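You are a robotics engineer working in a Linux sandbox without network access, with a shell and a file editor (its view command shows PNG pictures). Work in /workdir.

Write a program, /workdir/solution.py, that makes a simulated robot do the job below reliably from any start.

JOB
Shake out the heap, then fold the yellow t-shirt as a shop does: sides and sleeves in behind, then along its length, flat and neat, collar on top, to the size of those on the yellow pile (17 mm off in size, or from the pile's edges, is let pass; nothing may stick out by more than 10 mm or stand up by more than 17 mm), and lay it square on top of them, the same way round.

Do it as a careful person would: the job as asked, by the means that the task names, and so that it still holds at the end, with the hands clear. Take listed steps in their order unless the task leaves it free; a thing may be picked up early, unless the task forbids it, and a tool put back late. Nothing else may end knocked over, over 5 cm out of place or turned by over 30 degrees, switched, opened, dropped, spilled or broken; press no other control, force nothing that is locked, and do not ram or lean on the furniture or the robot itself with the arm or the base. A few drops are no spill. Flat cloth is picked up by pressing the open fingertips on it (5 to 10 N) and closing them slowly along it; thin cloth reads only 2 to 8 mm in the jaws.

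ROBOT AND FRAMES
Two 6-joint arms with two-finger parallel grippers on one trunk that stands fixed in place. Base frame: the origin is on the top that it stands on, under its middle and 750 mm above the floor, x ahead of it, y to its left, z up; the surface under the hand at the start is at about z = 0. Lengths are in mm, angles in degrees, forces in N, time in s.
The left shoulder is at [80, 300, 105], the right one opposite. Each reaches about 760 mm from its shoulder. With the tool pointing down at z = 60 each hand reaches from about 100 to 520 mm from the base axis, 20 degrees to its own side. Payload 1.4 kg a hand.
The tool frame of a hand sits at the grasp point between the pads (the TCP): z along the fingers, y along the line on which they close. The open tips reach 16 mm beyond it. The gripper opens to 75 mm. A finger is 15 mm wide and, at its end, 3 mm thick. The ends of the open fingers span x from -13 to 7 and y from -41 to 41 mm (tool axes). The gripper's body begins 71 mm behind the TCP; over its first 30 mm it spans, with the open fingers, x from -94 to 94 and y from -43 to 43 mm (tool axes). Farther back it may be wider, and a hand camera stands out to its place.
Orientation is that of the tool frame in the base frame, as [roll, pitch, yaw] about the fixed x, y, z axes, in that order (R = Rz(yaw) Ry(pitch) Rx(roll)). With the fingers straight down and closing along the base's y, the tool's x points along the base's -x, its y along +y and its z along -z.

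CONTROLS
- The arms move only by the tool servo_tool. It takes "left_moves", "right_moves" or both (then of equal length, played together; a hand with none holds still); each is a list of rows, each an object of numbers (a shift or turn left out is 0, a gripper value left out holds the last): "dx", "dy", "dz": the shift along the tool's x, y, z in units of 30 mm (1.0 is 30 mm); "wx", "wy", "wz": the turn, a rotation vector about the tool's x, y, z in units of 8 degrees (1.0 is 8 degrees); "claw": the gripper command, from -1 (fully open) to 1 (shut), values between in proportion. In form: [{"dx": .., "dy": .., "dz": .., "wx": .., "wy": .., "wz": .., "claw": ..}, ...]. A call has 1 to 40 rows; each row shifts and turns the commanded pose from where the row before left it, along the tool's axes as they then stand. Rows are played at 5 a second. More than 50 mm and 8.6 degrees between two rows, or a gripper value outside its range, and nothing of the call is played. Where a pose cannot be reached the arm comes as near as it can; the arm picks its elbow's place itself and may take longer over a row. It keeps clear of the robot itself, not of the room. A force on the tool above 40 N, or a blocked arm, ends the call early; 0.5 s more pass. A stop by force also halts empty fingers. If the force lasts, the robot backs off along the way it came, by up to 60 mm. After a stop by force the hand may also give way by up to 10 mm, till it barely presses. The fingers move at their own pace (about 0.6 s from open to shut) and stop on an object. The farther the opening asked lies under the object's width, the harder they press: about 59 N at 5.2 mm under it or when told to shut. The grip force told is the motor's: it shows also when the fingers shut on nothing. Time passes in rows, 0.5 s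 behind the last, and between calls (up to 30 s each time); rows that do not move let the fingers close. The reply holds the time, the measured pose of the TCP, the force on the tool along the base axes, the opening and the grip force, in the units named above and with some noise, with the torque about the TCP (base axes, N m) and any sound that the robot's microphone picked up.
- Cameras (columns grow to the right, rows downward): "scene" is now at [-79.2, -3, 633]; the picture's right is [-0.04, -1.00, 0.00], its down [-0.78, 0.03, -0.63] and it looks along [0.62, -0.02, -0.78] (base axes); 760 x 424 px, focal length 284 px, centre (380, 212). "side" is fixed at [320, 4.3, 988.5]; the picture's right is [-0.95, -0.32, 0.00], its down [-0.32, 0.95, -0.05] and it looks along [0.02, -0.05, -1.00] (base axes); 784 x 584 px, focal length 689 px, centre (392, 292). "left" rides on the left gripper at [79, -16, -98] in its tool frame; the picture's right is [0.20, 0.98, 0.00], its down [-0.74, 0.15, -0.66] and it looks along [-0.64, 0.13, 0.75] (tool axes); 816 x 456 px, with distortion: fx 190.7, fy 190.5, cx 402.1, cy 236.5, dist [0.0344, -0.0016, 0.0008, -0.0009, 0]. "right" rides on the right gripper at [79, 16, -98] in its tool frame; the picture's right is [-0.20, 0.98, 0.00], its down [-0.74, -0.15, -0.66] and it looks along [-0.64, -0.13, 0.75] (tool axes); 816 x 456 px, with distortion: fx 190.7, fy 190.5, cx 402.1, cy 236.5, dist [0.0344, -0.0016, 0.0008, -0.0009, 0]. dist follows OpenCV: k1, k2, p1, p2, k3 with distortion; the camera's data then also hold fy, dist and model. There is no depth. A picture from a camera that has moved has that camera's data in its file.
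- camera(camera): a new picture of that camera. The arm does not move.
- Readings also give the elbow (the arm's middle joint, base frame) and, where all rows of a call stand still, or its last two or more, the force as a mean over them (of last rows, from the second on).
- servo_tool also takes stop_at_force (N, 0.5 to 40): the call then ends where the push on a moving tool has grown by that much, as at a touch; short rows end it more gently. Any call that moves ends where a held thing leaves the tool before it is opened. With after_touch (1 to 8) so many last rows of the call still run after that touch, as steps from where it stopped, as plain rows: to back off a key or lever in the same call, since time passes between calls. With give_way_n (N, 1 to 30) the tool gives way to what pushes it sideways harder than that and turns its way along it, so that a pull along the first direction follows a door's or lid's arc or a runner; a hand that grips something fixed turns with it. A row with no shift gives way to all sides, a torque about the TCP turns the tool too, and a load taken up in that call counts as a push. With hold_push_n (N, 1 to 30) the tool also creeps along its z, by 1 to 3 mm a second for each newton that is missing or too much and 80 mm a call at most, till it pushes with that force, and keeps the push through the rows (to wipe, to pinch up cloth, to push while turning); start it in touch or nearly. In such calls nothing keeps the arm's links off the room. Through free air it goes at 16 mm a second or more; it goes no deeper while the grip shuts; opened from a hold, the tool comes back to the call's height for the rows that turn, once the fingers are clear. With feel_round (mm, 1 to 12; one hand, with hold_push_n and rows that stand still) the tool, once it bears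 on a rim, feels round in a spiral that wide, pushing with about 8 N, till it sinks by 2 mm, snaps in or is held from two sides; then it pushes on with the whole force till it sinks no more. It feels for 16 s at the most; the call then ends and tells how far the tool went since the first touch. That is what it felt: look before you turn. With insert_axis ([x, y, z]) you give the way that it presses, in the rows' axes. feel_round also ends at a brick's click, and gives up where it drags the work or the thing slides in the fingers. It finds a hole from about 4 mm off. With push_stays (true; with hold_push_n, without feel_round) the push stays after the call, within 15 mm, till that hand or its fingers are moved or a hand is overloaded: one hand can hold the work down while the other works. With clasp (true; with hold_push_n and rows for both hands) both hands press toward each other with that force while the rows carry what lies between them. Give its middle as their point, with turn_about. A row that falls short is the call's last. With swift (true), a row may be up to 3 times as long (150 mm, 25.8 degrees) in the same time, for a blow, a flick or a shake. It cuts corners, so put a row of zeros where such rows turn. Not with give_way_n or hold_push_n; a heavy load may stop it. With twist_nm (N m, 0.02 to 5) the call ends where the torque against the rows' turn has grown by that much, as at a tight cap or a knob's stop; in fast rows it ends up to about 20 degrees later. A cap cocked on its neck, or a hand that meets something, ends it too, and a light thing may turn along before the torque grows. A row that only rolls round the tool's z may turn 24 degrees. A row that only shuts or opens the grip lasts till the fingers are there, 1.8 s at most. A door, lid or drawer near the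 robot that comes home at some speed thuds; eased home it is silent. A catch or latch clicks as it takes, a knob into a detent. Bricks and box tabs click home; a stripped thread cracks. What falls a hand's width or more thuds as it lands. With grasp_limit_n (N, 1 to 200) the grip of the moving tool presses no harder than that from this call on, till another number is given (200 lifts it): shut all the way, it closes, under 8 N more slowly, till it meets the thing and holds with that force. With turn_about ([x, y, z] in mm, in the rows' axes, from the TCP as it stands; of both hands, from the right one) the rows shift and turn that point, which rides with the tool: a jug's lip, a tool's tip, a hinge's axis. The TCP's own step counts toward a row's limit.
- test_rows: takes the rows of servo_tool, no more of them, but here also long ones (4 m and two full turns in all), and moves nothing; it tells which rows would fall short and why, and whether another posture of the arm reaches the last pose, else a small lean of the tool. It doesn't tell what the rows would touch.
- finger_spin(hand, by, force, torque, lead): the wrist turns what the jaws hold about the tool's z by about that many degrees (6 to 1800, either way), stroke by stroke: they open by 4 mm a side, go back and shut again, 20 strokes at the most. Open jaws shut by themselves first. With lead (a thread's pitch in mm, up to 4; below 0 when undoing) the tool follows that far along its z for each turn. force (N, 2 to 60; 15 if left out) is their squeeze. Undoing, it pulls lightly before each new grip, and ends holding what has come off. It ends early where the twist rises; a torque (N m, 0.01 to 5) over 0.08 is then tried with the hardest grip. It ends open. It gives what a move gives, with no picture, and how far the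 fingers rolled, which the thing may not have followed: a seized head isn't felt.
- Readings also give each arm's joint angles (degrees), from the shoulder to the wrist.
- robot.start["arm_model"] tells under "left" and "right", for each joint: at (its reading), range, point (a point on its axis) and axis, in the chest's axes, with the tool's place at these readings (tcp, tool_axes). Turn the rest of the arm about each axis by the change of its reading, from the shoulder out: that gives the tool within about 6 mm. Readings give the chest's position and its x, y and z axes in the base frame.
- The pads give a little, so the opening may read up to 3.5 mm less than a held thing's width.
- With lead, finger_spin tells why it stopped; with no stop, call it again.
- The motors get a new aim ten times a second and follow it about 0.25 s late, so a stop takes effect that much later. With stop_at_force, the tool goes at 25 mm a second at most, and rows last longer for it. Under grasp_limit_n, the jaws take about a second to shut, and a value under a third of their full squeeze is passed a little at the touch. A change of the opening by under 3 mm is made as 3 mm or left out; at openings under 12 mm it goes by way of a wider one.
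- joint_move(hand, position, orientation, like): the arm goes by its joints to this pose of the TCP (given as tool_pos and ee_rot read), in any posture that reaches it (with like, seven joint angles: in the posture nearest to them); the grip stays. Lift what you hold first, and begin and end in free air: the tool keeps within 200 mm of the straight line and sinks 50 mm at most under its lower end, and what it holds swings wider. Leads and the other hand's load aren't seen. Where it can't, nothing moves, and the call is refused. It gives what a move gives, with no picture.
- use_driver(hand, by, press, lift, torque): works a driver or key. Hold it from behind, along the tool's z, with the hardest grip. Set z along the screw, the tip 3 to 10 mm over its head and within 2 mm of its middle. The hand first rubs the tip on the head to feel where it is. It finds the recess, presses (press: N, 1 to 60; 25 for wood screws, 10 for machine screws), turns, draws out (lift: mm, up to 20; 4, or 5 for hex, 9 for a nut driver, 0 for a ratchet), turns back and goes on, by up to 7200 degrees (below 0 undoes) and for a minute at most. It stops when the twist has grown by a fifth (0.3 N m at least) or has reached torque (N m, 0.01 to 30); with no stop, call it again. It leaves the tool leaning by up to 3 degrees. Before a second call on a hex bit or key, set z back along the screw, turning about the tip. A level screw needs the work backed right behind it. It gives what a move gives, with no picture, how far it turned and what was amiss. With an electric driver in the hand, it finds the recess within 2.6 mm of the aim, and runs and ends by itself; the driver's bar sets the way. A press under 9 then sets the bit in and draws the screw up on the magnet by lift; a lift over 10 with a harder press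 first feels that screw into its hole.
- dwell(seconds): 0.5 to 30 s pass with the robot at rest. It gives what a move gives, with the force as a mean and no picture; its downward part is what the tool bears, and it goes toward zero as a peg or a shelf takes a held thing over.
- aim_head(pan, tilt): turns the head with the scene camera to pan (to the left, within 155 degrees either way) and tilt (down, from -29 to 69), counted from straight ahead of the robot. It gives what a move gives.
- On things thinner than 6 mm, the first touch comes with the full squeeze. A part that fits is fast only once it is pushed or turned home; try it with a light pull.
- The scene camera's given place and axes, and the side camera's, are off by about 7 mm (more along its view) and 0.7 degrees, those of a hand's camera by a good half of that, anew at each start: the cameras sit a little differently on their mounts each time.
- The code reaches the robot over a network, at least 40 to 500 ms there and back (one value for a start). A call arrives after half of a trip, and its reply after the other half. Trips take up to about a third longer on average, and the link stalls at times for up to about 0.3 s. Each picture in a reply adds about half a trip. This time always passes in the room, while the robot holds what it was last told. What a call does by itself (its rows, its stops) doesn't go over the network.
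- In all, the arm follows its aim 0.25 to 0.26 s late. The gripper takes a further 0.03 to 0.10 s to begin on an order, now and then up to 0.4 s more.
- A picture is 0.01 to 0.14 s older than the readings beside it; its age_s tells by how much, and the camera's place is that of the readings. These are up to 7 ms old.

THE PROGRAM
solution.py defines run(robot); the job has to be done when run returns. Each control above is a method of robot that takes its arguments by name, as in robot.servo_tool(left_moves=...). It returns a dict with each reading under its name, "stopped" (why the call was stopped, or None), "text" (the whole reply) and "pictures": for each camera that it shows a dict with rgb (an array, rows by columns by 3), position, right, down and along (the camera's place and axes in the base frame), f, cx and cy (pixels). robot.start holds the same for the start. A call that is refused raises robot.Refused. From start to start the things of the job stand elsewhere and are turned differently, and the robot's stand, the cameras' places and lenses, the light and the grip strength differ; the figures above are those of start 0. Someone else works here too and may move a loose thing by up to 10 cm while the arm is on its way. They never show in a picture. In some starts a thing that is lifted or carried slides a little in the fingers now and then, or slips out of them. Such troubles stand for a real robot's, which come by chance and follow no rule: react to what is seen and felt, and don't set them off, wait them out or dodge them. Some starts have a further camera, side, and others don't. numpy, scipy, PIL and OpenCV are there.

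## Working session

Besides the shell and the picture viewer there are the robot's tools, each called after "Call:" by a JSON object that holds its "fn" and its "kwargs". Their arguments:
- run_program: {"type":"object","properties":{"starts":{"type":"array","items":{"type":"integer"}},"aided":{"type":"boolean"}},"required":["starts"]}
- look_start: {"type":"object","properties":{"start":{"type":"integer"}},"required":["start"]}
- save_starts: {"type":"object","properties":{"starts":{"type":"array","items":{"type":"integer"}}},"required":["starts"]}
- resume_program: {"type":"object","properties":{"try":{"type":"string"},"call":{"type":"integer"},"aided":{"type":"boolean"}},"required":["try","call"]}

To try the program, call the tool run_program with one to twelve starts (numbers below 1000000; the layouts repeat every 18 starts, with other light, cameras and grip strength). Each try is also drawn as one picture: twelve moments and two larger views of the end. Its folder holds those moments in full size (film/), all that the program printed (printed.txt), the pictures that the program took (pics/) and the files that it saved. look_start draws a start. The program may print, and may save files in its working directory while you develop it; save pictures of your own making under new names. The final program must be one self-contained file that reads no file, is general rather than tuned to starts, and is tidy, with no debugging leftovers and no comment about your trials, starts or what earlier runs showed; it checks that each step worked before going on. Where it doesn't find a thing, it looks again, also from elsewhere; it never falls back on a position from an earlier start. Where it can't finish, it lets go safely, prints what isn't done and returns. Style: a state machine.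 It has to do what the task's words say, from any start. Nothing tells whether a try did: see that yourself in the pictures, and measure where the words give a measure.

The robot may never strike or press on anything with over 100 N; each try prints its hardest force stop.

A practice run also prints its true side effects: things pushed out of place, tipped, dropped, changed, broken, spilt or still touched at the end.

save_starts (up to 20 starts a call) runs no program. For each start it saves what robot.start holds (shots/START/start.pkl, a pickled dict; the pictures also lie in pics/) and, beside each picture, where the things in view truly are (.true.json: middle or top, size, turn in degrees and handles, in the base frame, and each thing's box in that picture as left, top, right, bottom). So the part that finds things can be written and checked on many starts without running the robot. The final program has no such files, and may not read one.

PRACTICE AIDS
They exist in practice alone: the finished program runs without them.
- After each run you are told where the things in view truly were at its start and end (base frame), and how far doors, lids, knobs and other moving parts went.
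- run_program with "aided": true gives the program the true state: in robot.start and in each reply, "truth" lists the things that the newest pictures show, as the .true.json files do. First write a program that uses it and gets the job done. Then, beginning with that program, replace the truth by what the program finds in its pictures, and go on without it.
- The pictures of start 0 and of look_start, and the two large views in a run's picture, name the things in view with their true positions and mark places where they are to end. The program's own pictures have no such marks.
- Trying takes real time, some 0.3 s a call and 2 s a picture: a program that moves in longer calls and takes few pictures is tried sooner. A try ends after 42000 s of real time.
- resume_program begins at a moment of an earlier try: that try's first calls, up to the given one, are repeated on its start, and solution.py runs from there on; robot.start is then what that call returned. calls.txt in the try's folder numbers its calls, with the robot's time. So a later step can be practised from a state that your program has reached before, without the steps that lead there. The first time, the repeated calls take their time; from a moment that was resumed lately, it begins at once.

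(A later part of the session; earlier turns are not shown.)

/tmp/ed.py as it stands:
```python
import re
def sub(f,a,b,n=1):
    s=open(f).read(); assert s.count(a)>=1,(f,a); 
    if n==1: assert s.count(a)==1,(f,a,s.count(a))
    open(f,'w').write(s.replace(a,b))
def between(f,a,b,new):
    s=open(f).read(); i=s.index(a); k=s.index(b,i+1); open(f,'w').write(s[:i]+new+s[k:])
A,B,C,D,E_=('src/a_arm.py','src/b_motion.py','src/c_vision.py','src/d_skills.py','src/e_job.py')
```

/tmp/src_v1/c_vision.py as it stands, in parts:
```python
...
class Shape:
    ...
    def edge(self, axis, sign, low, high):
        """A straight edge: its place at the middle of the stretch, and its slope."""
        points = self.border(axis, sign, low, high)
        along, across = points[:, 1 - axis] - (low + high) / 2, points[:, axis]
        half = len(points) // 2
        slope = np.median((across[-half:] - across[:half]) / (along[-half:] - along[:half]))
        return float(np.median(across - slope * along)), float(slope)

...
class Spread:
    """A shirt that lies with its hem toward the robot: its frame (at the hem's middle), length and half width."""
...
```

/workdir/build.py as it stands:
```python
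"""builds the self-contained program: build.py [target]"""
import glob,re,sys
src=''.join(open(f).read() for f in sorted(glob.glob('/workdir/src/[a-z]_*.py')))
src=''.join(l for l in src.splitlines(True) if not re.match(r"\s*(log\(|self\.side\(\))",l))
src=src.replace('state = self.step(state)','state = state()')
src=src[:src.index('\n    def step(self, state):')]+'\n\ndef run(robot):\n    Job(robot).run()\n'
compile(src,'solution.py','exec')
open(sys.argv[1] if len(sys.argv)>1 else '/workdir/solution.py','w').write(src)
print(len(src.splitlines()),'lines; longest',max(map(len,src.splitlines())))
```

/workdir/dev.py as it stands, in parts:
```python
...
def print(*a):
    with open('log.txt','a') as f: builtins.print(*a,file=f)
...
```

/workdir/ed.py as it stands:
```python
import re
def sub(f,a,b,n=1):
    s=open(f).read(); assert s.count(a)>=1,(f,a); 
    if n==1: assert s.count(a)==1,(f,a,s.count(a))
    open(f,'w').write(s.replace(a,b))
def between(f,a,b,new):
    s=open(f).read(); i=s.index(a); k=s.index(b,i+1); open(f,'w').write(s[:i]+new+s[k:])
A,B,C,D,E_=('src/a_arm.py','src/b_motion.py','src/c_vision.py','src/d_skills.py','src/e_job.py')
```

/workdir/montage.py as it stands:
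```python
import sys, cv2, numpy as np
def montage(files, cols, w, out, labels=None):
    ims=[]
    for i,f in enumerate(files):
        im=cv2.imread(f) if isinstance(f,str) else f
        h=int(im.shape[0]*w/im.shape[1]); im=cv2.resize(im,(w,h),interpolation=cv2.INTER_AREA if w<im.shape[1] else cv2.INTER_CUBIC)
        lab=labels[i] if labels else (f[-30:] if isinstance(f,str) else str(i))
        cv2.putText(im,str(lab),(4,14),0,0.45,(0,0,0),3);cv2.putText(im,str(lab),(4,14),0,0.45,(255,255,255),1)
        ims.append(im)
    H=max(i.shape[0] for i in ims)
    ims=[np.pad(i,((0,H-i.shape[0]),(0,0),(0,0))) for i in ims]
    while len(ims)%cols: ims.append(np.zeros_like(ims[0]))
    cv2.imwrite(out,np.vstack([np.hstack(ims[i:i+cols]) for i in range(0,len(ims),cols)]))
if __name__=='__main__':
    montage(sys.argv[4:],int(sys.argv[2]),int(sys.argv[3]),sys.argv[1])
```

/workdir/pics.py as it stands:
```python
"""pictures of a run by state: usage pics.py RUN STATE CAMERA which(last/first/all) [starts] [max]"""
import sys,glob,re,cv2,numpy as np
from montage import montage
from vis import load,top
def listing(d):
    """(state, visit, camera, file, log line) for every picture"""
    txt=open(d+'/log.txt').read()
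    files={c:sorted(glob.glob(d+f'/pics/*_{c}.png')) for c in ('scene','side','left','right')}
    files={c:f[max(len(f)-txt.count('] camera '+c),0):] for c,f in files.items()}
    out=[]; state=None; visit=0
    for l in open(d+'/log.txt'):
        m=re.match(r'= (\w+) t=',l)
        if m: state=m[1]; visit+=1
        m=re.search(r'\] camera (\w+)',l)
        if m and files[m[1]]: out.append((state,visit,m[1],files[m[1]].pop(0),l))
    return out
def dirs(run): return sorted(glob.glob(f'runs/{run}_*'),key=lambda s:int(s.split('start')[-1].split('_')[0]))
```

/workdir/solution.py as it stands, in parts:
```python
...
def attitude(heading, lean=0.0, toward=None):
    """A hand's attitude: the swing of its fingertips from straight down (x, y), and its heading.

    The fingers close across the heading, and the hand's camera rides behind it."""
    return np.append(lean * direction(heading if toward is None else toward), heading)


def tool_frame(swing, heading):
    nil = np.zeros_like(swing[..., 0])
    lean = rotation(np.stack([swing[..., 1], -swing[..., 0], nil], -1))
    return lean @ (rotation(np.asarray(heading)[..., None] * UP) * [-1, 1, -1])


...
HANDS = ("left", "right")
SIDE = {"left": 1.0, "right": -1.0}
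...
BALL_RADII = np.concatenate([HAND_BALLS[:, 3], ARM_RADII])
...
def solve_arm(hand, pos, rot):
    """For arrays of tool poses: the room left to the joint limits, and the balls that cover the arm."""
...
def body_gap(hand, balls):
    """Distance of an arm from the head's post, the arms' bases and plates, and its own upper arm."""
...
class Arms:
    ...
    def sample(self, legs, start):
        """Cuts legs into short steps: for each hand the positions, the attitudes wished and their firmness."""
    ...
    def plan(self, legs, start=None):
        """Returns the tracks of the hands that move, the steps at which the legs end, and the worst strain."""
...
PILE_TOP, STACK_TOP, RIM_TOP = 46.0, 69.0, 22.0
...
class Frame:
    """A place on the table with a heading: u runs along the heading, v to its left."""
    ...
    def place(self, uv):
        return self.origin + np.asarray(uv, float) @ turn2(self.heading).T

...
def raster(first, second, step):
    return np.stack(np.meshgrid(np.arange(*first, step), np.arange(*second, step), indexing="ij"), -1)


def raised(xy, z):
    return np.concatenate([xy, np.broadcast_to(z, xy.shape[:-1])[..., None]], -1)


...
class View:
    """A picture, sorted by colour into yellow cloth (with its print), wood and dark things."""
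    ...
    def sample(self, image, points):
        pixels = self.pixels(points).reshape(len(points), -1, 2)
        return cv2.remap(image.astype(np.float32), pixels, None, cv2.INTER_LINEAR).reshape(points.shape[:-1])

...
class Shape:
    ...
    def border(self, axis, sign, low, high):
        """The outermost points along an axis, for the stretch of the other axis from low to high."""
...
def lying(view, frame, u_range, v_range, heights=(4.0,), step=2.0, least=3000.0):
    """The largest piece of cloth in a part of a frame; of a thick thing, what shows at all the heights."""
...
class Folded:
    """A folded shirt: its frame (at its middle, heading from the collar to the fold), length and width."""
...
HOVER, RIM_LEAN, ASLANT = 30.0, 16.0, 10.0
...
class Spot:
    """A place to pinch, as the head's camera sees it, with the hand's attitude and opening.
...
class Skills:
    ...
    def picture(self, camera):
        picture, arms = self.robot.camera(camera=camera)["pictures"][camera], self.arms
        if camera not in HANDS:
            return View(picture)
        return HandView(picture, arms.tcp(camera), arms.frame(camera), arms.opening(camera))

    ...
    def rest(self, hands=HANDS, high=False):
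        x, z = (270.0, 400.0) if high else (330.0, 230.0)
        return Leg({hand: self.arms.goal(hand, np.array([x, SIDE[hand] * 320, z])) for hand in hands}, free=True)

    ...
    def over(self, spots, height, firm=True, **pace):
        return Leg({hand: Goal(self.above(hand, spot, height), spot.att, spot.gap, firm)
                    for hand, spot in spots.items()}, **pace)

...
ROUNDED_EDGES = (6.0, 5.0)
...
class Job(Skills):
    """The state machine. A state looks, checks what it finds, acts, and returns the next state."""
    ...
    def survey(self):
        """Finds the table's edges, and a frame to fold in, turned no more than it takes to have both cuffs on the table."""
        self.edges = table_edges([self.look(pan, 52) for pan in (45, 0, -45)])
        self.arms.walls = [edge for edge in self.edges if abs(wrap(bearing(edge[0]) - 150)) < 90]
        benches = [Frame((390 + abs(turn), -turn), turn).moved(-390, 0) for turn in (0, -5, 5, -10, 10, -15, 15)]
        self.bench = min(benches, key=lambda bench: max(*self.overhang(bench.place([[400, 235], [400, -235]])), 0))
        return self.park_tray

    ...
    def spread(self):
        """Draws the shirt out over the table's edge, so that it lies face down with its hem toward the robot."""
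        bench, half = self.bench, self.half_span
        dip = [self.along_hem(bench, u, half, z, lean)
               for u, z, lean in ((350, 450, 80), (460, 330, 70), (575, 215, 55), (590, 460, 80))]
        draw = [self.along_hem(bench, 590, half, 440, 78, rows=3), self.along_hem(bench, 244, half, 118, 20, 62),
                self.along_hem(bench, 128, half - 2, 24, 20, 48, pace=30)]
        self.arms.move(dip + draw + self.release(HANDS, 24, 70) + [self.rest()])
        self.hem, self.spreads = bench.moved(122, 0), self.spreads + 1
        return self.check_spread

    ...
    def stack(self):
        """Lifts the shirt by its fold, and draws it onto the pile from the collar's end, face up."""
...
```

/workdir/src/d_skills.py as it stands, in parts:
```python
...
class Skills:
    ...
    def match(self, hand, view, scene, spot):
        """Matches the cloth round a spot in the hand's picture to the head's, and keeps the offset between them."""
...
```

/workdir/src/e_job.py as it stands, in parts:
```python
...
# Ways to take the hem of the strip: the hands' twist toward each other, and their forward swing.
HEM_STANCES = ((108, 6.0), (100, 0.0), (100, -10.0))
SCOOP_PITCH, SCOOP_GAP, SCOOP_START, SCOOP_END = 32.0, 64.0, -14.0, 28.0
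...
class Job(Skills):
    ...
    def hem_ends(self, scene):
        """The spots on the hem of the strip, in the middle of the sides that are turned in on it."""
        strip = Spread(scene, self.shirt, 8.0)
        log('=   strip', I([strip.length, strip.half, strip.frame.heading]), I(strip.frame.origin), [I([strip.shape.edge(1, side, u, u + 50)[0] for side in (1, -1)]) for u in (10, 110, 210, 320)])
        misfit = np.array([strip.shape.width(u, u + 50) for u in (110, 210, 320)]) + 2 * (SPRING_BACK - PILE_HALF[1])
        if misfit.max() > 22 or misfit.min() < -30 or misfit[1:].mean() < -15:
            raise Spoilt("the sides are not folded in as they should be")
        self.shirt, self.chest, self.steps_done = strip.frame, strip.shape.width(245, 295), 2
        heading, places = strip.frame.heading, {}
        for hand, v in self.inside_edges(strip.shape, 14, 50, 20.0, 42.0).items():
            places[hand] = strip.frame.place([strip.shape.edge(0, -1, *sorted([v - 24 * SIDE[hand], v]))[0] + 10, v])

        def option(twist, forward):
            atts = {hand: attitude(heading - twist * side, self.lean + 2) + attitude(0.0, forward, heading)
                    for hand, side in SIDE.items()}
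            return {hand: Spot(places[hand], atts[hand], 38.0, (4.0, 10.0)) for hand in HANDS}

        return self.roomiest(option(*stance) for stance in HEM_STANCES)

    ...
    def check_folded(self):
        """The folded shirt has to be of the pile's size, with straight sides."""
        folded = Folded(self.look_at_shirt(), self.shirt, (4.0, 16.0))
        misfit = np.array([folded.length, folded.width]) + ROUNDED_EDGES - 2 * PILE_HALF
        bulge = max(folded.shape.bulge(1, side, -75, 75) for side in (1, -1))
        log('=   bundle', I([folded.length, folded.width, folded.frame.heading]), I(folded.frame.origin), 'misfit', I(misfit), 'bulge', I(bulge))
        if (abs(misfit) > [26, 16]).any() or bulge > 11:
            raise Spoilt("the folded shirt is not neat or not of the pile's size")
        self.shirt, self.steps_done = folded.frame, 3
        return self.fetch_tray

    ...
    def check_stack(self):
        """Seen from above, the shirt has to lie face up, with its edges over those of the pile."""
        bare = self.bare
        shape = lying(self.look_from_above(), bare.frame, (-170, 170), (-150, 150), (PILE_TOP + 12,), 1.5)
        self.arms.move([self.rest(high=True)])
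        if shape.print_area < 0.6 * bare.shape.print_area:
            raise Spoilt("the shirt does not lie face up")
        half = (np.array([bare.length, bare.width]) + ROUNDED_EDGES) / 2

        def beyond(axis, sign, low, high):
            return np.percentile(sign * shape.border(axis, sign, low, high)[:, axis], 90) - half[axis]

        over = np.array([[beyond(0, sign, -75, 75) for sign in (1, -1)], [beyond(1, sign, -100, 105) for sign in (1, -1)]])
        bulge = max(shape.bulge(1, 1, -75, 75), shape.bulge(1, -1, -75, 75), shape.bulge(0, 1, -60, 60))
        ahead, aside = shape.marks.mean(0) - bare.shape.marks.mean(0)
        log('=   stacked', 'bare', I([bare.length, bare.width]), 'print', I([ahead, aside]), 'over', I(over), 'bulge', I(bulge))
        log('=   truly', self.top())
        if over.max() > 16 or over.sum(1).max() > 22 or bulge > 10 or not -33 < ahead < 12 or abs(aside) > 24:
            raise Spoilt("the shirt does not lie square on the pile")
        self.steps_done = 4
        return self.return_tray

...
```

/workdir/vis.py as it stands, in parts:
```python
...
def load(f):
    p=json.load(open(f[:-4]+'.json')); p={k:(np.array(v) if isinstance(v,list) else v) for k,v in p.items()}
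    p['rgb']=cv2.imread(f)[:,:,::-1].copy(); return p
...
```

```bash
cd /workdir && python - <<'E'
import glob,re,json,numpy as np
for f in sorted(glob.glob('runs/06[79]*/log.txt')+glob.glob('runs/07[235]*/log.txt')):
    cur=None
    for l in open(f):
        m=re.match(r'=   strip (\[.*?\]) (\[.*?\]) (.*)',l)
        if m: cur=[f[5:8],f[14:17],[a-b for a,b in eval(m[3])]]
        m=re.match(r'=   bundle (\[.*?\])',l)
        if m and cur: cur+=['bundle',eval(m[1])[:2]]
        m=re.match(r'=   stacked .* over (.*) bulge',l)
        if m and cur: cur+=['over',m[1]]
        m=re.match(r'=   truly (.*)',l)
        if m and cur:
            c=re.search(r'corners (\[\[.*?\]\])',l)
            if c: c=np.array(eval(c[1])); cur+=['true',l.split()[3],c[:,:2].tolist()]
            print(*cur); cur=None
        if l.startswith('= TROUBLE') and cur: print(*cur,l[10:60].strip()); cur=None
E
```

```text
067 216 [165, 168, 172, 170] bundle [209, 174] over [-9, -13, 5, 6, 19, 16, -13] Spoilt the shirt does not lie square on the pile |
067 217 [157, 168, 176, 182] bundle [209, 183] over [4, 1, -3, -3, 12, 14, -11] Spoilt the shirt does not lie square on the pile |
067 220 [155, 163, 173, 174] bundle [199, 173] Blocked no clear way for the arm | line ['take', '
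067 223 [170, 176, 185, 185] bundle [214, 187] over [-10, -15, 1, 25, 31, 18, -14] Spoilt the shirt does not lie square on the pile |
067 223 [169, 183, 187, 184] bundle [211, 187] over [-9, -4, 5, 6, 18, 10, -14] Spoilt the shirt does not lie square on the pile |
067 224 [159, 171, 179, 186] bundle [209, 185] over [4, -14, 9, 10, 10, 11, -13] Spoilt the shirt does not lie square on the pile |
067 224 [163, 171, 178, 182] bundle [205, 182] over [-7, -14, 14, 11, 12, 15, -8] Spoilt the shirt does not lie square on the pile |
067 225 [167, 177, 178, 179] Blocked no clear way for the arm | line ['take', '
067 226 [154, 167, 178, 182] bundle [215, 183] Trouble the fingers do not get down round the tray
067 229 [148, 162, 172, 180] bundle [211, 175] over [-7, -9, 3, 6, 20, 21, -12] Spoilt the shirt does not lie square on the pile |
067 232 [157, 164, 164, 168] bundle [205, 174] Trouble the fingers do not get down round the tray
067 233 [153, 184, 196, 204] bundle [211, 203] over [-5, 6, -1, 17, 25, 26, -13] Spoilt the shirt does not lie square on the pile |
069 234 [144, 166, 180, 190] bundle [210, 185] over [16, -4, 2, 4, 1, -1, 2, 3, 14] Spoilt the shirt does not lie square on the pile |
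069 234 [132, 154, 165, 183] Spoilt the sides are not folded in as they should
069 239 [144, 160, 164, 170] bundle [206, 172] over [11, -13, 9, -5, 1, -2, -4, 7, 11] Spoilt the shirt does not lie square on the pile |
069 241 [153, 165, 172, 180] bundle [212, 180] over [9, -9, 6, 6, -1, -5, 4, 4, 7] Spoilt the shirt does not lie square on the pile |
069 248 [166, 169, 174, 183] bundle [214, 177] Spoilt the folded shirt is not neat or not of the
072 253 [181, 187, 189, 184] bundle [209, 203] Spoilt the folded shirt is not neat or not of the
072 256 [152, 169, 175, 175] bundle [212, 177] over [[17, -12], [-6, 10]] true 77.0 [[-87, 80], [-74, -100], [125, 77], [117, -92]]
072 257 [162, 178, 186, 183] bundle [206, 187] over [[4, -1], [15, 11]] true 78.0 [[-84, 103], [-99, -83], [105, 87], [95, -104]]
072 263 [164, 170, 171, 171] bundle [206, 168] over [[6, 1], [-6, 12]] true 76.0 [[-109, 75], [-98, -91], [109, 76], [111, -86]]
072 265 [154, 171, 181, 181] bundle [214, 178] over [[4, -4], [-5, 12]] true 76.0 [[-96, 82], [-87, -102], [105, 90], [108, -91]]
072 268 [169, 171, 170, 169] bundle [202, 170] over [[7, -7], [8, 7]] true 78.0 [[-95, 76], [-87, -92], [110, 86], [117, -83]]
072 269 [154, 192, 196, 184] bundle [228, 192] over [[4, 15], [1, 32]] true 75.0 [[-111, 82], [-106, -104], [108, 78], [97, -115]]
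073 270 [140, 154, 168, 178] bundle [214, 173] over [[7, -13], [4, 3]] true 75.0 [[-92, 70], [-81, -80], [103, 99], [113, -71]]
073 271 [156, 169, 181, 185] bundle [203, 184] over [[1, 3], [8, 9]] true 75.0 [[-106, 93], [-102, -101], [108, 85], [103, -94]]
073 272 [149, 165, 176, 182] bundle [202, 179] over [[3, -7], [4, 9]] true 78.0 [[-84, 98], [-91, -97], [109, 82], [103, -87]]
073 275 [134, 163, 179, 177] bundle [203, 178] over [[3, -2], [2, 9]] true 81.0 [[-106, 92], [-94, -94], [91, 91], [103, -80]]
073 277 [167, 174, 177, 178] bundle [209, 184] over [[-5, 5], [10, 10]] true 76.0 [[-123, 83], [-99, -93], [96, 96], [97, -86]]
073 278 [156, 170, 172, 168] bundle [211, 169] over [[-2, 2], [6, 0]] true 79.0 [[-120, 81], [-107, -84], [99, 91], [102, -80]]
073 283 [156, 166, 178, 184] bundle [211, 184] over [[7, -8], [8, 11]] true 73.0 [[-95, 94], [-87, -97], [101, 94], [112, -83]]
073 285 [154, 167, 174, 172] bundle [205, 174] over [[7, -10], [-1, 11]] true 79.0 [[-80, 85], [-86, -96], [114, 81], [106, -99]]
073 286 [174, 180, 180, 180] bundle [209, 184] over [[-8, 2], [16, 10]] true 73.0 [[-92, 108], [-97, -86], [95, 97], [95, -82]]
075 318 [155, 155, 154, 152] Spoilt the sides are not folded in as they should
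075 319 [156, 168, 167, 169] Trouble the fingers hold too little | line ['take'
075 322 [151, 168, 171, 169] bundle [209, 179] over [[3, 4], [6, 5]]
```

```bash
cd /workdir && cat > /tmp/cs4.py <<'E'
import sys; sys.path.insert(0,'/workdir')
from pics import *
import json,os
exec(open('/workdir/solution.py').read())
I=lambda v:np.round(v).astype(int).tolist()
ims=[];lab=[]
for d in sum([dirs(r) for r in sys.argv[1:]],[]):
    n=d[-3:]; num=lambda f:int(f.split('/')[-1].split('_')[0]); fs=sorted(glob.glob(d+'/pics/*_right.png'),key=num)
    fs=[f for f in fs if json.load(open(f[:-3]+'json'))['position'][2]>360]
    txt=open(d+'/log.txt').read() if os.path.exists(d+'/log.txt') else ''
    parts=txt.split('=   stacked'); k=0; q=0
    while k+1<len(fs):
        if num(fs[k+1])-num(fs[k])>75: k+=1; continue
        vb,v=View(load(fs[k])),View(load(fs[k+1])); tag=num(fs[k+1]); k+=2
        try:
            bare=Folded(vb,Frame(vb.position,0),(PILE_TOP-13,)); fr=bare.frame
            shape=lying(v,fr,(-170,170),(-150,150),(PILE_TOP+12,),1.5); half=(np.array([bare.length,bare.width])+ROUNDED_EDGES)/2
            W=lambda p: sum(np.percentile(s*shape.border(1,s,-100,105)[:,1],p) for s in (1,-1))
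            Lg=lambda p: sum(np.percentile(s*shape.border(0,s,-75,75)[:,0],p) for s in (1,-1))
            st=re.findall(r'=   strip \[.*?\] \[.*?\] (.*)',parts[q]) if txt else ''; bu=re.findall(r'=   bundle (\[.*?\])',parts[q]) if txt else ''; q+=1
            print(n,tag,'bare',I([bare.length,bare.width]),'W50/90/100',I([W(50),W(90),W(100)]),'L',I([Lg(50),Lg(90),Lg(100)]),'strip',st and [a-b for a,b in eval(st[-1])],'bundle',bu and bu[-1])
        except Exception as e: print(n,tag,e); continue
        g=raster((-150,165),(-135,135),0.7)[::-1,::-1]
        px=lambda uv:(int((135-uv[1])/.7),int((165-uv[0])/.7))
        P=raised(fr.place(g),PILE_TOP+12); im=np.clip(np.stack([v.sample(v.picture['rgb'][...,c],P) for c in (2,1,0)],-1)*1.25,0,255).astype(np.uint8).copy()
        cv2.rectangle(im,px((114.5,94.5)),px((-114.5,-94.5)),(255,255,255),1)
        ims.append(im); lab.append(f"{n} {tag} {I([W(50),W(90)])}")
montage(ims,7,270,'v/a.png',lab)
E
python /tmp/cs4.py 072 073 075
```

```text
256 245 bare [218, 177] W50/90/100 [183, 186, 189] L [220, 230, 232] strip [152, 169, 175, 175] bundle [212, 177, 186]
257 238 bare [218, 178] W50/90/100 [192, 208, 212] L [216, 226, 232] strip [162, 178, 186, 183] bundle [206, 187, 174]
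263 303 bare [223, 180] W50/90/100 [183, 190, 192] L [228, 234, 243] strip [164, 170, 171, 171] bundle [206, 168, 186]
265 235 bare [220, 177] W50/90/100 [184, 189, 192] L [214, 224, 228] strip [154, 171, 181, 181] bundle [214, 178, 179]
268 230 bare [230, 187] W50/90/100 [200, 207, 210] L [226, 237, 243] strip [169, 171, 170, 169] bundle [202, 170, 186]
269 262 bare [226, 184] W50/90/100 [214, 224, 225] L [242, 252, 256] strip [154, 192, 196, 184] bundle [228, 192, 188]
270 260 bare [223, 180] W50/90/100 [183, 192, 195] L [218, 224, 228] strip [140, 154, 168, 178] bundle [214, 173, 184]
271 263 bare [221, 179] W50/90/100 [194, 201, 202] L [225, 231, 234] strip [156, 169, 181, 185] bundle [203, 184, 185]
272 234 bare [218, 177] W50/90/100 [184, 195, 196] L [214, 222, 228] strip [149, 165, 176, 182] bundle [202, 179, 181]
275 264 bare [223, 179] W50/90/100 [188, 195, 196] L [222, 228, 231] strip [134, 163, 179, 177] bundle [203, 178, 178]
277 324 bare [218, 178] W50/90/100 [192, 202, 204] L [220, 226, 234] strip [167, 174, 177, 178] bundle [209, 184, 182]
278 231 bare [226, 182] W50/90/100 [183, 194, 195] L [225, 231, 232] strip [156, 170, 172, 168] bundle [211, 169, 174]
283 242 bare [220, 178] W50/90/100 [192, 202, 206] L [216, 226, 232] strip [156, 166, 178, 184] bundle [211, 184, 181]
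285 289 bare [217, 176] W50/90/100 [186, 190, 196] L [214, 220, 228] strip [154, 167, 174, 172] bundle [205, 174, 183]
286 210 bare [235, 188] W50/90/100 [210, 220, 224] L [224, 236, 242] strip [174, 180, 180, 180] bundle [209, 184, 182]
322 253 bare [227, 183] W50/90/100 [190, 200, 206] L [231, 240, 242] strip [151, 168, 171, 169] bundle [209, 179, 188]
```

```bash
cd /workdir && cat > /tmp/st2.py <<'E'
import sys,glob; sys.path.insert(0,'/workdir')
from pics import *
exec(open('/workdir/solution.py').read())
import pickle
class R:
    start=pickle.load(open(sorted(glob.glob('/workdir/shots/*/start.pkl'))[0],'rb'))
C=[(108,6),(108,2),(114,6),(114,2),(120,6),(120,2),(126,4)]
print(C)
for run in ['075_start319','075_start322','073_start285','073_start277','073_start283','073_start271','073_start286','072_start265','069_start241','069_start248']:
    d='runs/'+run; j=Job(R); a=j.arms
    fs=[f for f in sorted(glob.glob(d+'/pics/*_scene.png')) if '000_' not in f]; it=iter(fs[:3]); j.look=lambda *x:View(load(next(it))); j.survey()
    for h,g in j.rest().goals.items(): a.pos[h],a.att[h]=g.pos,g.att
    txt=open(d+'/log.txt').read().split('= fold_length')[1].split('\n= flatten')[0].split('= TROUBLE')[0]
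    for part in txt.split('=   strip')[1:]:
        hd=eval(re.match(r' (\[.*?\])',part)[1])[2]; M={h:(np.array(eval(p),float),np.array(eval(o),float),float(l)) for h,p,o,l in re.findall(r'match (\w+) (\[.*?\]) offset (\[.*?\]) level (\S+)',part)}
        if len(M)<2: continue
        for h in HANDS: j.offset[h],j.level[h]=M[h][1:]
        apart=np.linalg.norm(M['left'][0]-M['right'][0])+min(j.offset['left'][1]-j.offset['right'][1],0); lean=np.clip(30+0.7*(68-apart/2),26,42)
        out=[]
        for tw,fw in C:
            spots={h:Spot(M[h][0],attitude(hd-tw*SIDE[h],lean+2)+attitude(0.,fw,hd),38.,(4.,10.)) for h in HANDS}
            out.append(round(a.plan([j.over(spots,HOVER+45,False),j.over(spots,HOVER),j.over(spots,-22.)])[2],1))
            if (tw,fw)==C[0]:
                tr,ends,w=a.plan([j.over(spots,HOVER+45,False),j.over(spots,HOVER),j.over(spots,-22.)]); t=tr['left']; sl,b=solve_arm('left',t[:,:3],tool_frame(t[:,3:5],t[:,5]))
                wall=np.min([(o-b[...,:2]@n-np.minimum(BALL_RADII,56)).min(-1) for n,o in a.walls],0); why=f"wall {wall.min():.0f} at step {wall.argmin()}/{ends} body {body_gap('left',b).min():.0f}"
        print(run[-3:],re.search(r'crowding (.*)',part)[1],out,why)
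E
OMP_NUM_THREADS=1 python /tmp/st2.py
```

```text
[(108, 6), (108, 2), (114, 6), (114, 2), (120, 6), (120, 2), (126, 4)]
319 [1.0, 1.4, 0.8] [1.0, 0.5, 0.6, 0.5, 0.7, 0.7, 0.6] wall -1 at step 30/[26, 30, 34] body 19
319 [1.1, 1.0, 0.8] [1.2, 0.7, 0.7, 0.3, 0.6, 0.7, 0.5] wall -3 at step 30/[26, 30, 34] body 17
319 [1.2, 1.2, 0.7] [1.0, 1.0, 1.0, 0.5, 0.7, 0.7, 1.0] wall -1 at step 32/[26, 30, 34] body 10
322 [1.0, 1.2, 0.8] [0.5, 0.4, 0.4, 0.4, 0.7, 0.7, 0.5] wall 9 at step 33/[26, 30, 34] body 14
322 [1.2, 1.5, 0.9] [0.6, 0.6, 0.5, 0.5, 0.5, 0.4, 0.7] wall 7 at step 30/[26, 30, 34] body 10
322 [1.0, 1.5, 0.9] [0.7, 0.3, 0.4, 0.5, 0.6, 0.3, 0.5] wall 6 at step 30/[26, 30, 34] body 9
285 [1.3, 1.3, 0.8] [0.7, 0.7, 0.6, 0.7, 0.5, 0.6, 0.8] wall 74 at step 27/[27, 31, 35] body 5
285 [1.3, 1.7, 1.3] [1.1, 1.0, 0.8, 0.6, 0.6, 1.0, 0.8] wall 67 at step 27/[27, 31, 35] body -3
285 [1.6, 1.5, 1.5] [1.4, 1.2, 1.1, 0.9, 0.6, 0.6, 0.8] wall 64 at step 27/[27, 31, 35] body -6
277 [1.2, 1.1, 0.6] [1.3, 0.9, 1.0, 0.6, 0.9, 0.9, 0.8] wall -5 at step 31/[26, 30, 34] body 18
277 [1.0, 0.8, 0.1] [1.2, 0.9, 0.9, 0.6, 0.9, 1.0, 0.8] wall -4 at step 31/[26, 30, 34] body 18
277 [1.1, 0.8, 0.2] [1.2, 0.9, 0.9, 0.7, 0.9, 1.0, 0.8] wall -4 at step 31/[26, 30, 34] body 16
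283 [1.0, 1.1, 0.6] [1.3, 1.0, 1.0, 0.6, 0.9, 1.0, 0.9] wall -6 at step 32/[27, 31, 35] body 13
283 [1.1, 1.2, 0.8] [1.2, 1.2, 1.1, 0.6, 0.9, 1.0, 0.9] wall -4 at step 33/[27, 31, 35] body 10
283 [1.2, 1.3, 0.6] [1.3, 1.2, 1.2, 0.6, 0.9, 1.0, 0.9] wall -5 at step 33/[27, 31, 35] body 8
271 [0.8, 1.0, 0.5] [0.7, 0.5, 0.2, 0.3, 0.6, 0.6, 0.4] wall 21 at step 26/[26, 30, 34] body 7
286 [1.1, 1.1, 0.6] [0.9, 0.6, 0.6, 0.6, 0.6, 0.6, 0.6] wall 3 at step 30/[26, 30, 34] body 6
286 [0.6] [0.8, 0.6, 0.5, 0.6, 0.6, 0.5, 0.6] wall 6 at step 30/[26, 30, 34] body 4
265 [0.7, 0.8, 0.6] [0.6, 0.5, 0.6, 0.6, 0.9, 0.9, 0.8] wall 11 at step 33/[26, 30, 34] body 16
265 [0.7] [0.8, 0.6, 0.7, 0.9, 0.9, 0.9, 1.2] wall 8 at step 30/[26, 30, 34] body 16
241 [0.9, 1.0, 0.5] [0.9, 0.7, 0.5, 0.6, 0.5, 0.9, 0.7] wall 5 at step 31/[27, 31, 35] body 30
241 [1.0, 1.2, 0.8] [0.8, 0.7, 0.6, 0.6, 0.6, 0.9, 0.7] wall 5 at step 31/[27, 31, 35] body 31
241 [1.0, 1.2, 0.8] [1.2, 0.7, 0.6, 0.5, 0.8, 0.9, 0.7] wall -1 at step 31/[27, 31, 35] body 27
248 [0.9, 0.9, 0.3] [1.4, 1.3, 1.3, 1.1, 1.1, 1.0, 1.0] wall 119 at step 15/[31, 35, 39] body 31
248 [1.5, 1.5, 0.9] [1.5, 1.3, 1.4, 1.4, 1.4, 1.2, 1.1] wall 118 at step 14/[31, 35, 39] body 30
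```

View /workdir/v/a.png

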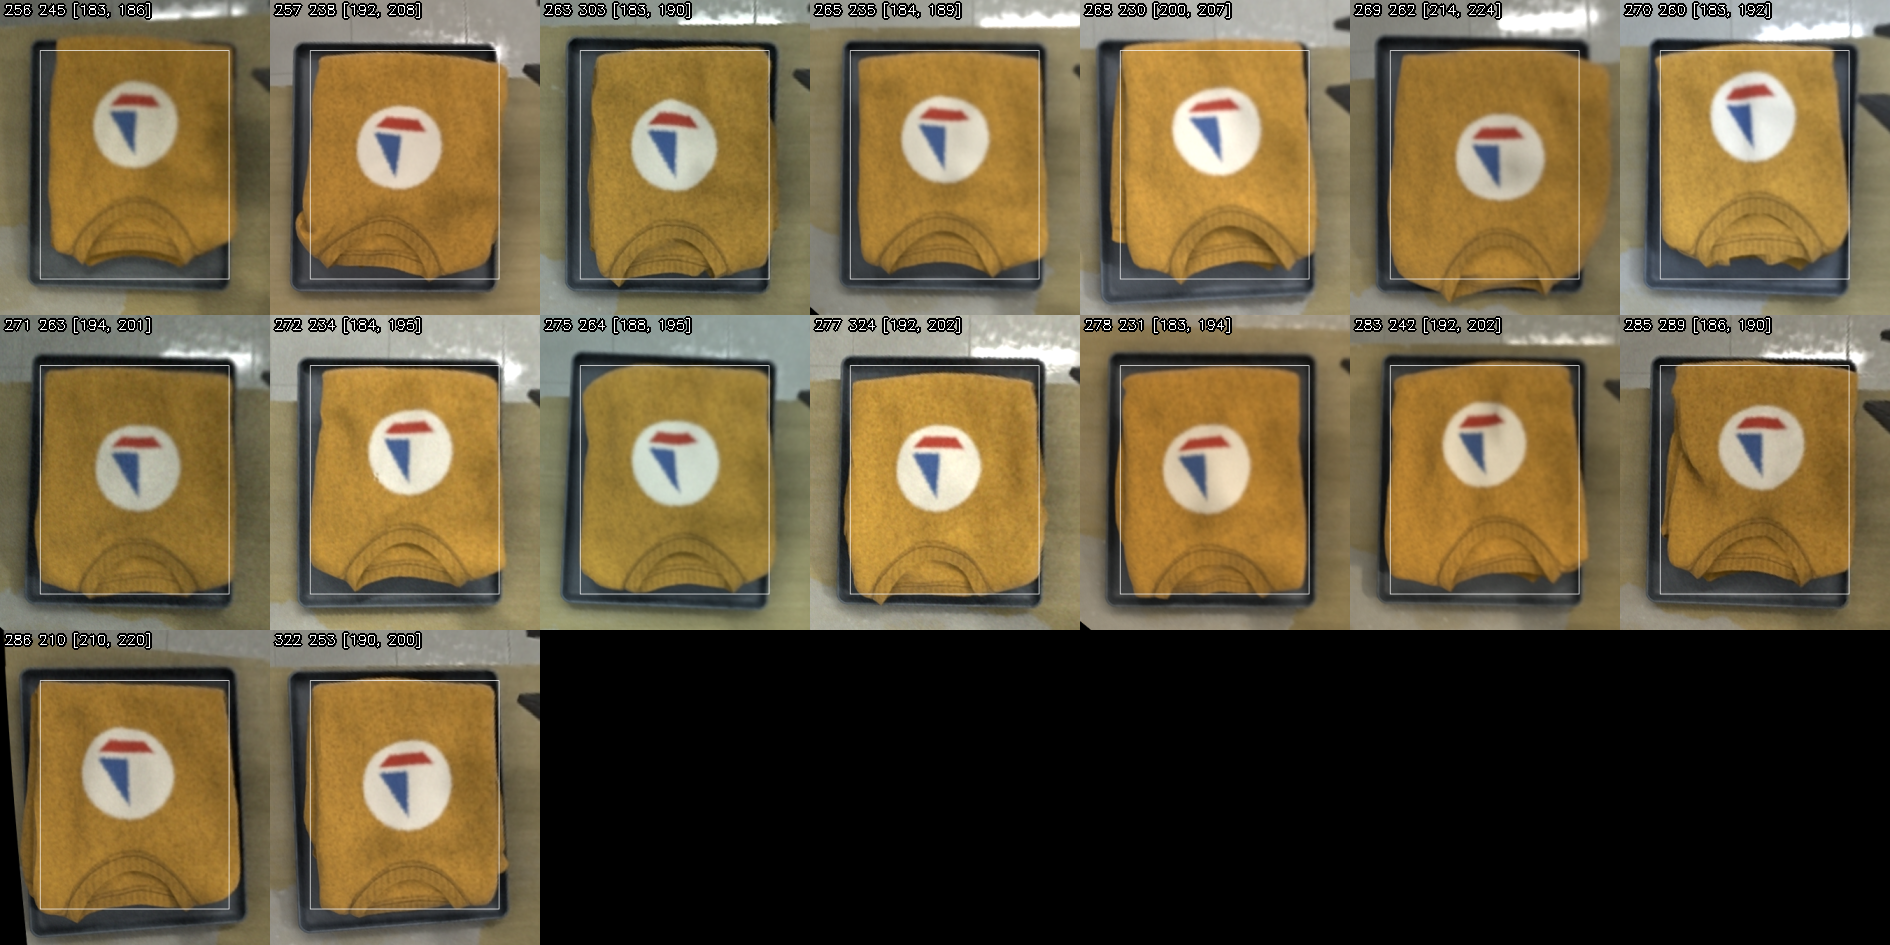

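```bash
cd /workdir && grep -n "^class Spread" -A22 src/c_vision.py; cat > /tmp/sf.py <<'E'
import sys,glob; sys.path.insert(0,'/workdir')
from pics import *
exec(open('/workdir/solution.py').read())
X=[]
for d in dirs('072')+dirs('073')+dirs('075'):
    L=[e for e in listing(d) if e[2]=='scene']; txt=open(d+'/log.txt').read()
    k=[i for i,e in enumerate(L) if e[0]=='fold_length']
    if not k: continue
    k=k[0]; cs=[e for e in L[:k] if e[0]=='check_spread'][-1]; second=[e for e in L[:k] if e[1]==L[k-1][1]]
    m=re.findall(r'=   spread (\[.*?\]) (\[.*?\])',txt.split('= fold_length')[0])[-1]
    fr=Spread(View(load(cs[3])),Frame(eval(m[1]),eval(m[0])[-1])).frame
    tries=txt.split('= fold_length')[0].split('= fold_side')[-1].count('=   cuff')
    sh=lying(View(load(second[tries-1][3])),fr,(-40,500),(-250,290)); e1=sh.edge(1,1,60,360)
    s2=lying(View(load(L[k][3])),fr,(-40,500),(-150,150),(8.,)); l,r=s2.edge(1,1,200,370)[0],s2.edge(1,-1,200,370)[0]
    print(d[-3:],tries,f"first {e1[0]:.0f} slope {np.degrees(e1[1]):.1f} chest {sh.edge(1,1,200,370)[0]:.0f} -> left {l:.0f} right {r:.0f} width {l-r:.0f}"); X.append((e1[0],sh.edge(1,1,200,370)[0],l-r))
X=np.array(X)[:-3]; print(X.mean(0),X.std(0),np.polyfit(X[:,0],X[:,2],1),np.polyfit(X[:,1],X[:,2],1),np.corrcoef(X.T)[2])
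E
OMP_NUM_THREADS=1 python /tmp/sf.py
```

```text
269:class Spread:
270-    """A shirt that lies with its hem toward the robot: its frame (at the hem's middle), length and half width."""
271-
272-    def __init__(self, view, frame, height=4.0):
273-        for _ in range(3):
274-            shape = lying(view, frame, (-70, 520), (-290, 290), (height,))
275-            hem = shape.edge(0, -1, -55, 55)[0]
276-            (left, left_slope), (right, right_slope) = (shape.edge(1, sign, hem + 40, hem + 220) for sign in (1, -1))
277-            self.length, self.half = shape.extent(0)[1] - hem, (left - right) / 2
278-            turn = np.degrees(np.arctan((left_slope + right_slope) / 2))
279-            frame = frame.moved(hem + 130, (left + right) / 2, turn).moved(-130, 0)
280-        self.frame, self.shape = frame, lying(view, frame, (-70, 520), (-290, 290), (height,))
281-
282-
283-def pile_guess(view, top):
284-    """The rough frame of the yellow pile: the piece of cloth with a print on it and a dark tray round it."""
285-    grid = raster((0.0, 760.0), (-760.0, 760.0), 4.0)
286-    cloth = view.shows(view.cloth, raised(grid, top - 4)) & view.shows(view.cloth, raised(grid, RIM_TOP))
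287-    dark, marked = view.shows(view.dark, raised(grid, RIM_TOP)), view.shows(view.print, raised(grid, top))
288-    for piece in pieces(cloth, 25000 / 16):
289-        away = ndimage.distance_transform_edt(~piece) * 4
290-        if dark[(away > 6) & (away < 18)].mean() > 0.37 and (piece & marked).sum() > 80:
291-            middle, _, angle = cv2.minAreaRect(grid[piece].astype(np.float32))
253 1 first 93 slope -1.5 chest 92 -> left 95 right -92 width 187
256 2 first 88 slope 0.8 chest 89 -> left 89 right -86 width 175
257 1 first 91 slope 0.0 chest 91 -> left 89 right -95 width 184
259 2 first 91 slope 0.0 chest 90 -> left 88 right -91 width 179
263 1 first 86 slope 1.5 chest 89 -> left 87 right -85 width 171
265 1 first 86 slope -2.3 chest 83 -> left 89 right -90 width 179
268 1 first 88 slope 0.8 chest 89 -> left 82 right -87 width 169
269 1 first 94 slope -0.8 chest 93 -> left 95 right -89 width 185
270 2 first 82 slope 3.0 chest 86 -> left 83 right -91 width 174
271 1 first 87 slope -3.8 chest 83 -> left 89 right -94 width 183
272 1 first 84 slope 1.5 chest 87 -> left 88 right -91 width 179
275 2 first 87 slope 3.8 chest 91 -> left 87 right -93 width 180
277 1 first 92 slope 0.8 chest 93 -> left 88 right -88 width 176
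278 1 first 89 slope -1.5 chest 87 -> left 83 right -87 width 170
283 1 first 76 slope -2.3 chest 73 -> left 94 right -86 width 180
285 1 first 82 slope 3.0 chest 85 -> left 85 right -86 width 171
286 1 first 93 slope -1.5 chest 91 -> left 90 right -89 width 179
318 2 first 79 slope 0.0 chest 79 -> left 71 right -81 width 152
319 1 first 78 slope -2.3 chest 75 -> left 81 right -87 width 168
322 1 first 88 slope 2.3 chest 89 -> left 84 right -87 width 171
[ 87.60526316  87.66894665 177.75786594] [4.69047655 4.86918905 5.16075716] [  0.35706861 146.47677602] [9.17367410e-02 1.69715402e+02] [0.32453028 0.08655388 1.        ]
```

```bash
cd /workdir && python - <<'E'
exec(open('/workdir/ed.py').read())
sub(E_,'''HEM_STANCES = ((108, 6.0), (100, 0.0), (100, -10.0))''','''HEM_STANCES = ((108, 6.0), (114, 2.0), (120, 4.0))''')
sub(E_,'''misfit.min() < -30 or misfit[1:].mean() < -15''','''misfit.min() < -32 or misfit[1:].mean() < -21''')
sub(E_,'''if (abs(misfit) > [26, 16]).any() or bulge > 11:''','''if misfit.min() < -26 or misfit.max() > 16 or bulge > 11:''')
sub(E_,'''        if over.max() > 16 or over.sum(1).max() > 22 or bulge > 10 or not -33 < ahead < 12 or abs(aside) > 24:
''','''        fits = abs(over).max() < 16 and -14 < over.sum(1).min() and over.sum(1).max() < 22
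        if not fits or bulge > 10 or not -36 < ahead < 12 or abs(aside) > 24:
''')
E
python build.py; grep -h "hang area" runs/075_start320/log.txt runs/075_start321/log.txt | cut -c5-150; python - <<'E'
import sys; sys.path.insert(0,'/workdir')
from pics import *
ims=[];lab=[]
for s in (320,321,319,318):
    for e in listing(f'runs/075_start{s}'):
        if e[0]=='stretch' and e[2]=='scene': ims.append(cv2.imread(e[3])[0:260,220:540]); lab.append(f"{s} {e[3].split('/')[-1][:3]}")
montage(ims,8,240,'v/b.png',lab)
E
```

```text
1648 lines; longest 124
hang area 25k print 0 at None depths [269, 296, 296, 203, 0, 0] half 0 tilt/dep/w/over/mid [0, 296, 114, -3, -42]
hang area 39k print 0 at None depths [0, 0, 421, 379, 400, 409] half 0 tilt/dep/w/over/mid [4, 415, 126, 28, 15]
hang area 40k print 0 at None depths [158, 180, 152, 126, 96, 62] half 213 tilt/dep/w/over/mid [24, 133, 294, 73, 19]
hang area 18k print 0 at None depths [0, 77, 197, 215, 170, 0] half 213 tilt/dep/w/over/mid [40, 174, 108, 73, -89]
hang area 52k print 0 at None depths [164, 155, 140, 143, 149, 176] half 181 tilt/dep/w/over/mid [-2, 169, 294, 57, 6]
hang area 28k print 0 at None depths [0, 155, 191, 215, 209, 155] half 181 tilt/dep/w/over/mid [-34, 167, 168, 59, 89]
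hang area 26k print 0 at None depths [73, 115, 127, 97, 82, 79] half 200 tilt/dep/w/over/mid [20, 112, 222, 99, 16]
hang area 36k print 0 at None depths [258, 321, 393, 390, 0, 0] half 200 tilt/dep/w/over/mid [-40, 308, 120, 106, 212]
hang area 29k print 0 at None depths [102, 135, 126, 108, 87, 63] half 180 tilt/dep/w/over/mid [28, 103, 288, 16, 21]
hang area 32k print 0 at None depths [261, 342, 384, 300, 0, 0] half 180 tilt/dep/w/over/mid [-40, 301, 108, 99, 202]
hang area 20k print 0 at None depths [70, 100, 91, 76, 73, 31] half 200 tilt/dep/w/over/mid [16, 83, 270, 89, 48]
hang area 33k print 0 at None depths [276, 282, 366, 364, 0, 0] half 200 tilt/dep/w/over/mid [0, 364, 84, 51, -8]
hang area 19k print 0 at None depths [0, 0, 0, 311, 299, 0] half 200 tilt/dep/w/over/mid [40, 270, 96, 56, -135]
hang area 33k print 0 at None depths [0, 330, 366, 285, 0, 0] half 200 tilt/dep/w/over/mid [-40, 291, 114, 71, 175]
hang area 25k print 0 at None depths [63, 108, 120, 93, 87, 84] half 201 tilt/dep/w/over/mid [16, 108, 210, 77, 11]
hang area 32k print 0 at None depths [0, 0, 0, 355, 421, 394] half 201 tilt/dep/w/over/mid [40, 362, 114, 25, -180]
hang area 48k print 3771 at [56, 462] depths [78, 159, 192, 183, 165, 141] half 233 tilt/dep/w/over/mid [30, 171, 306, 29, 20]
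hang area 26k print 0 at None depths [0, 64, 196, 241, 220, 142] half 233 tilt/dep/w/over/mid [40, 201, 150, 47, -92]
hang area 12k print 0 at None depths [47, 56, 59, 47, 23, 23] half 152 tilt/dep/w/over/mid [2, 59, 228, 70, -3]
hang area 16k print 0 at None depths [0, 0, 0, 224, 218, 218] half 152 tilt/dep/w/over/mid [6, 227, 84, -3, 33]
hang area 45k print 0 at None depths [383, 401, 416, 416, 374, 0] half 152 tilt/dep/w/over/mid [-18, 398, 156, 10, 86]
hang area 40k print 0 at None depths [0, 179, 371, 377, 344, 0] half 0 tilt/dep/w/over/mid [40, 305, 138, 33, -185]
hang area 26k print 0 at None depths [0, 0, 227, 377, 407, 401] half 0 tilt/dep/w/over/mid [-22, 355, 120, 27, 179]
hang area 49k print 2349 at [86, 472] depths [58, 85, 157, 208, 202, 178] half 220 tilt/dep/w/over/mid [40, 197, 270, 20, 13]
hang area 26k print 0 at None depths [0, 96, 189, 198, 270, 84] half 220 tilt/dep/w/over/mid [-40, 169, 126, 124, 143]
hang area 90k print 0 at None depths [311, 323, 335, 335, 308, 251] half 143 tilt/dep/w/over/mid [-18, 323, 204, 53, 37]
hang area 46k print 0 at None depths [270, 282, 276, 276, 219, 228] half 143 tilt/dep/w/over/mid [36, 233, 150, 104, -100]
hang area 59k print 0 at None depths [93, 219, 210, 198, 192, 183] half 200 tilt/dep/w/over/mid [12, 203, 282, 16, 40]
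hang area 34k print 0 at None depths [0, 0, 255, 318, 303, 120] half 200 tilt/dep/w/over/mid [40, 264, 108, 84, -133]
hang area 67k print 2610 at [87, 378] depths [89, 236, 236, 239, 236, 233] half 181 tilt/dep/w/over/mid [2, 236, 216, 86, 21]
hang area 40k print 0 at None depths [265, 247, 259, 265, 226, 211] half 181 tilt/dep/w/over/mid [38, 222, 162, 107, -93]
hang area 57k print 0 at None depths [153, 153, 150, 144, 150, 174] half 200 tilt/dep/w/over/mid [-8, 167, 312, 49, 46]
hang area 27k print 0 at None depths [0, 0, 245, 227, 134, 134] half 200 tilt/dep/w/over/mid [40, 185, 168, 79, -94]
hang area 32k print 0 at None depths [64, 85, 76, 136, 127, 121] half 203 tilt/dep/w/over/mid [-26, 105, 294, 64, -31]
hang area 38k print 0 at None depths [0, 0, 485, 560, 488, 0] half 203 tilt/dep/w/over/mid [-40, 413, 90, 60, 346]
hang area 55k print 0 at None depths [154, 145, 130, 190, 175, 151] half 222 tilt/dep/w/over/mid [26, 184, 198, 189, 24]
hang area 38k print 0 at None depths [0, 216, 222, 237, 276, 264] half 222 tilt/dep/w/over/mid [-28, 220, 180, 43, 113]
hang area 41k print 0 at None depths [19, 43, 100, 217, 238, 202] half 199 tilt/dep/w/over/mid [40, 215, 174, 102, -36]
hang area 40k print 0 at None depths [0, 277, 337, 376, 301, 124] half 199 tilt/dep/w/over/mid [-40, 276, 132, 50, 195]
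hang area 68k print 6084 at [21, 434] depths [235, 223, 217, 199, 199, 178] half 258 tilt/dep/w/over/mid [14, 205, 312, 60, -33]
hang area 29k print 0 at None depths [0, 307, 304, 286, 241, 0] half 258 tilt/dep/w/over/mid [24, 267, 150, 47, -120]
hang area 70k print 0 at None depths [233, 230, 233, 233, 242, 239] half 241 tilt/dep/w/over/mid [-2, 237, 288, 0, -21]
hang area 94k print 4662 at [26, 217] depths [334, 361, 373, 361, 364, 367] half 150 tilt/dep/w/over/mid [-2, 366, 252, 83, -2]
```

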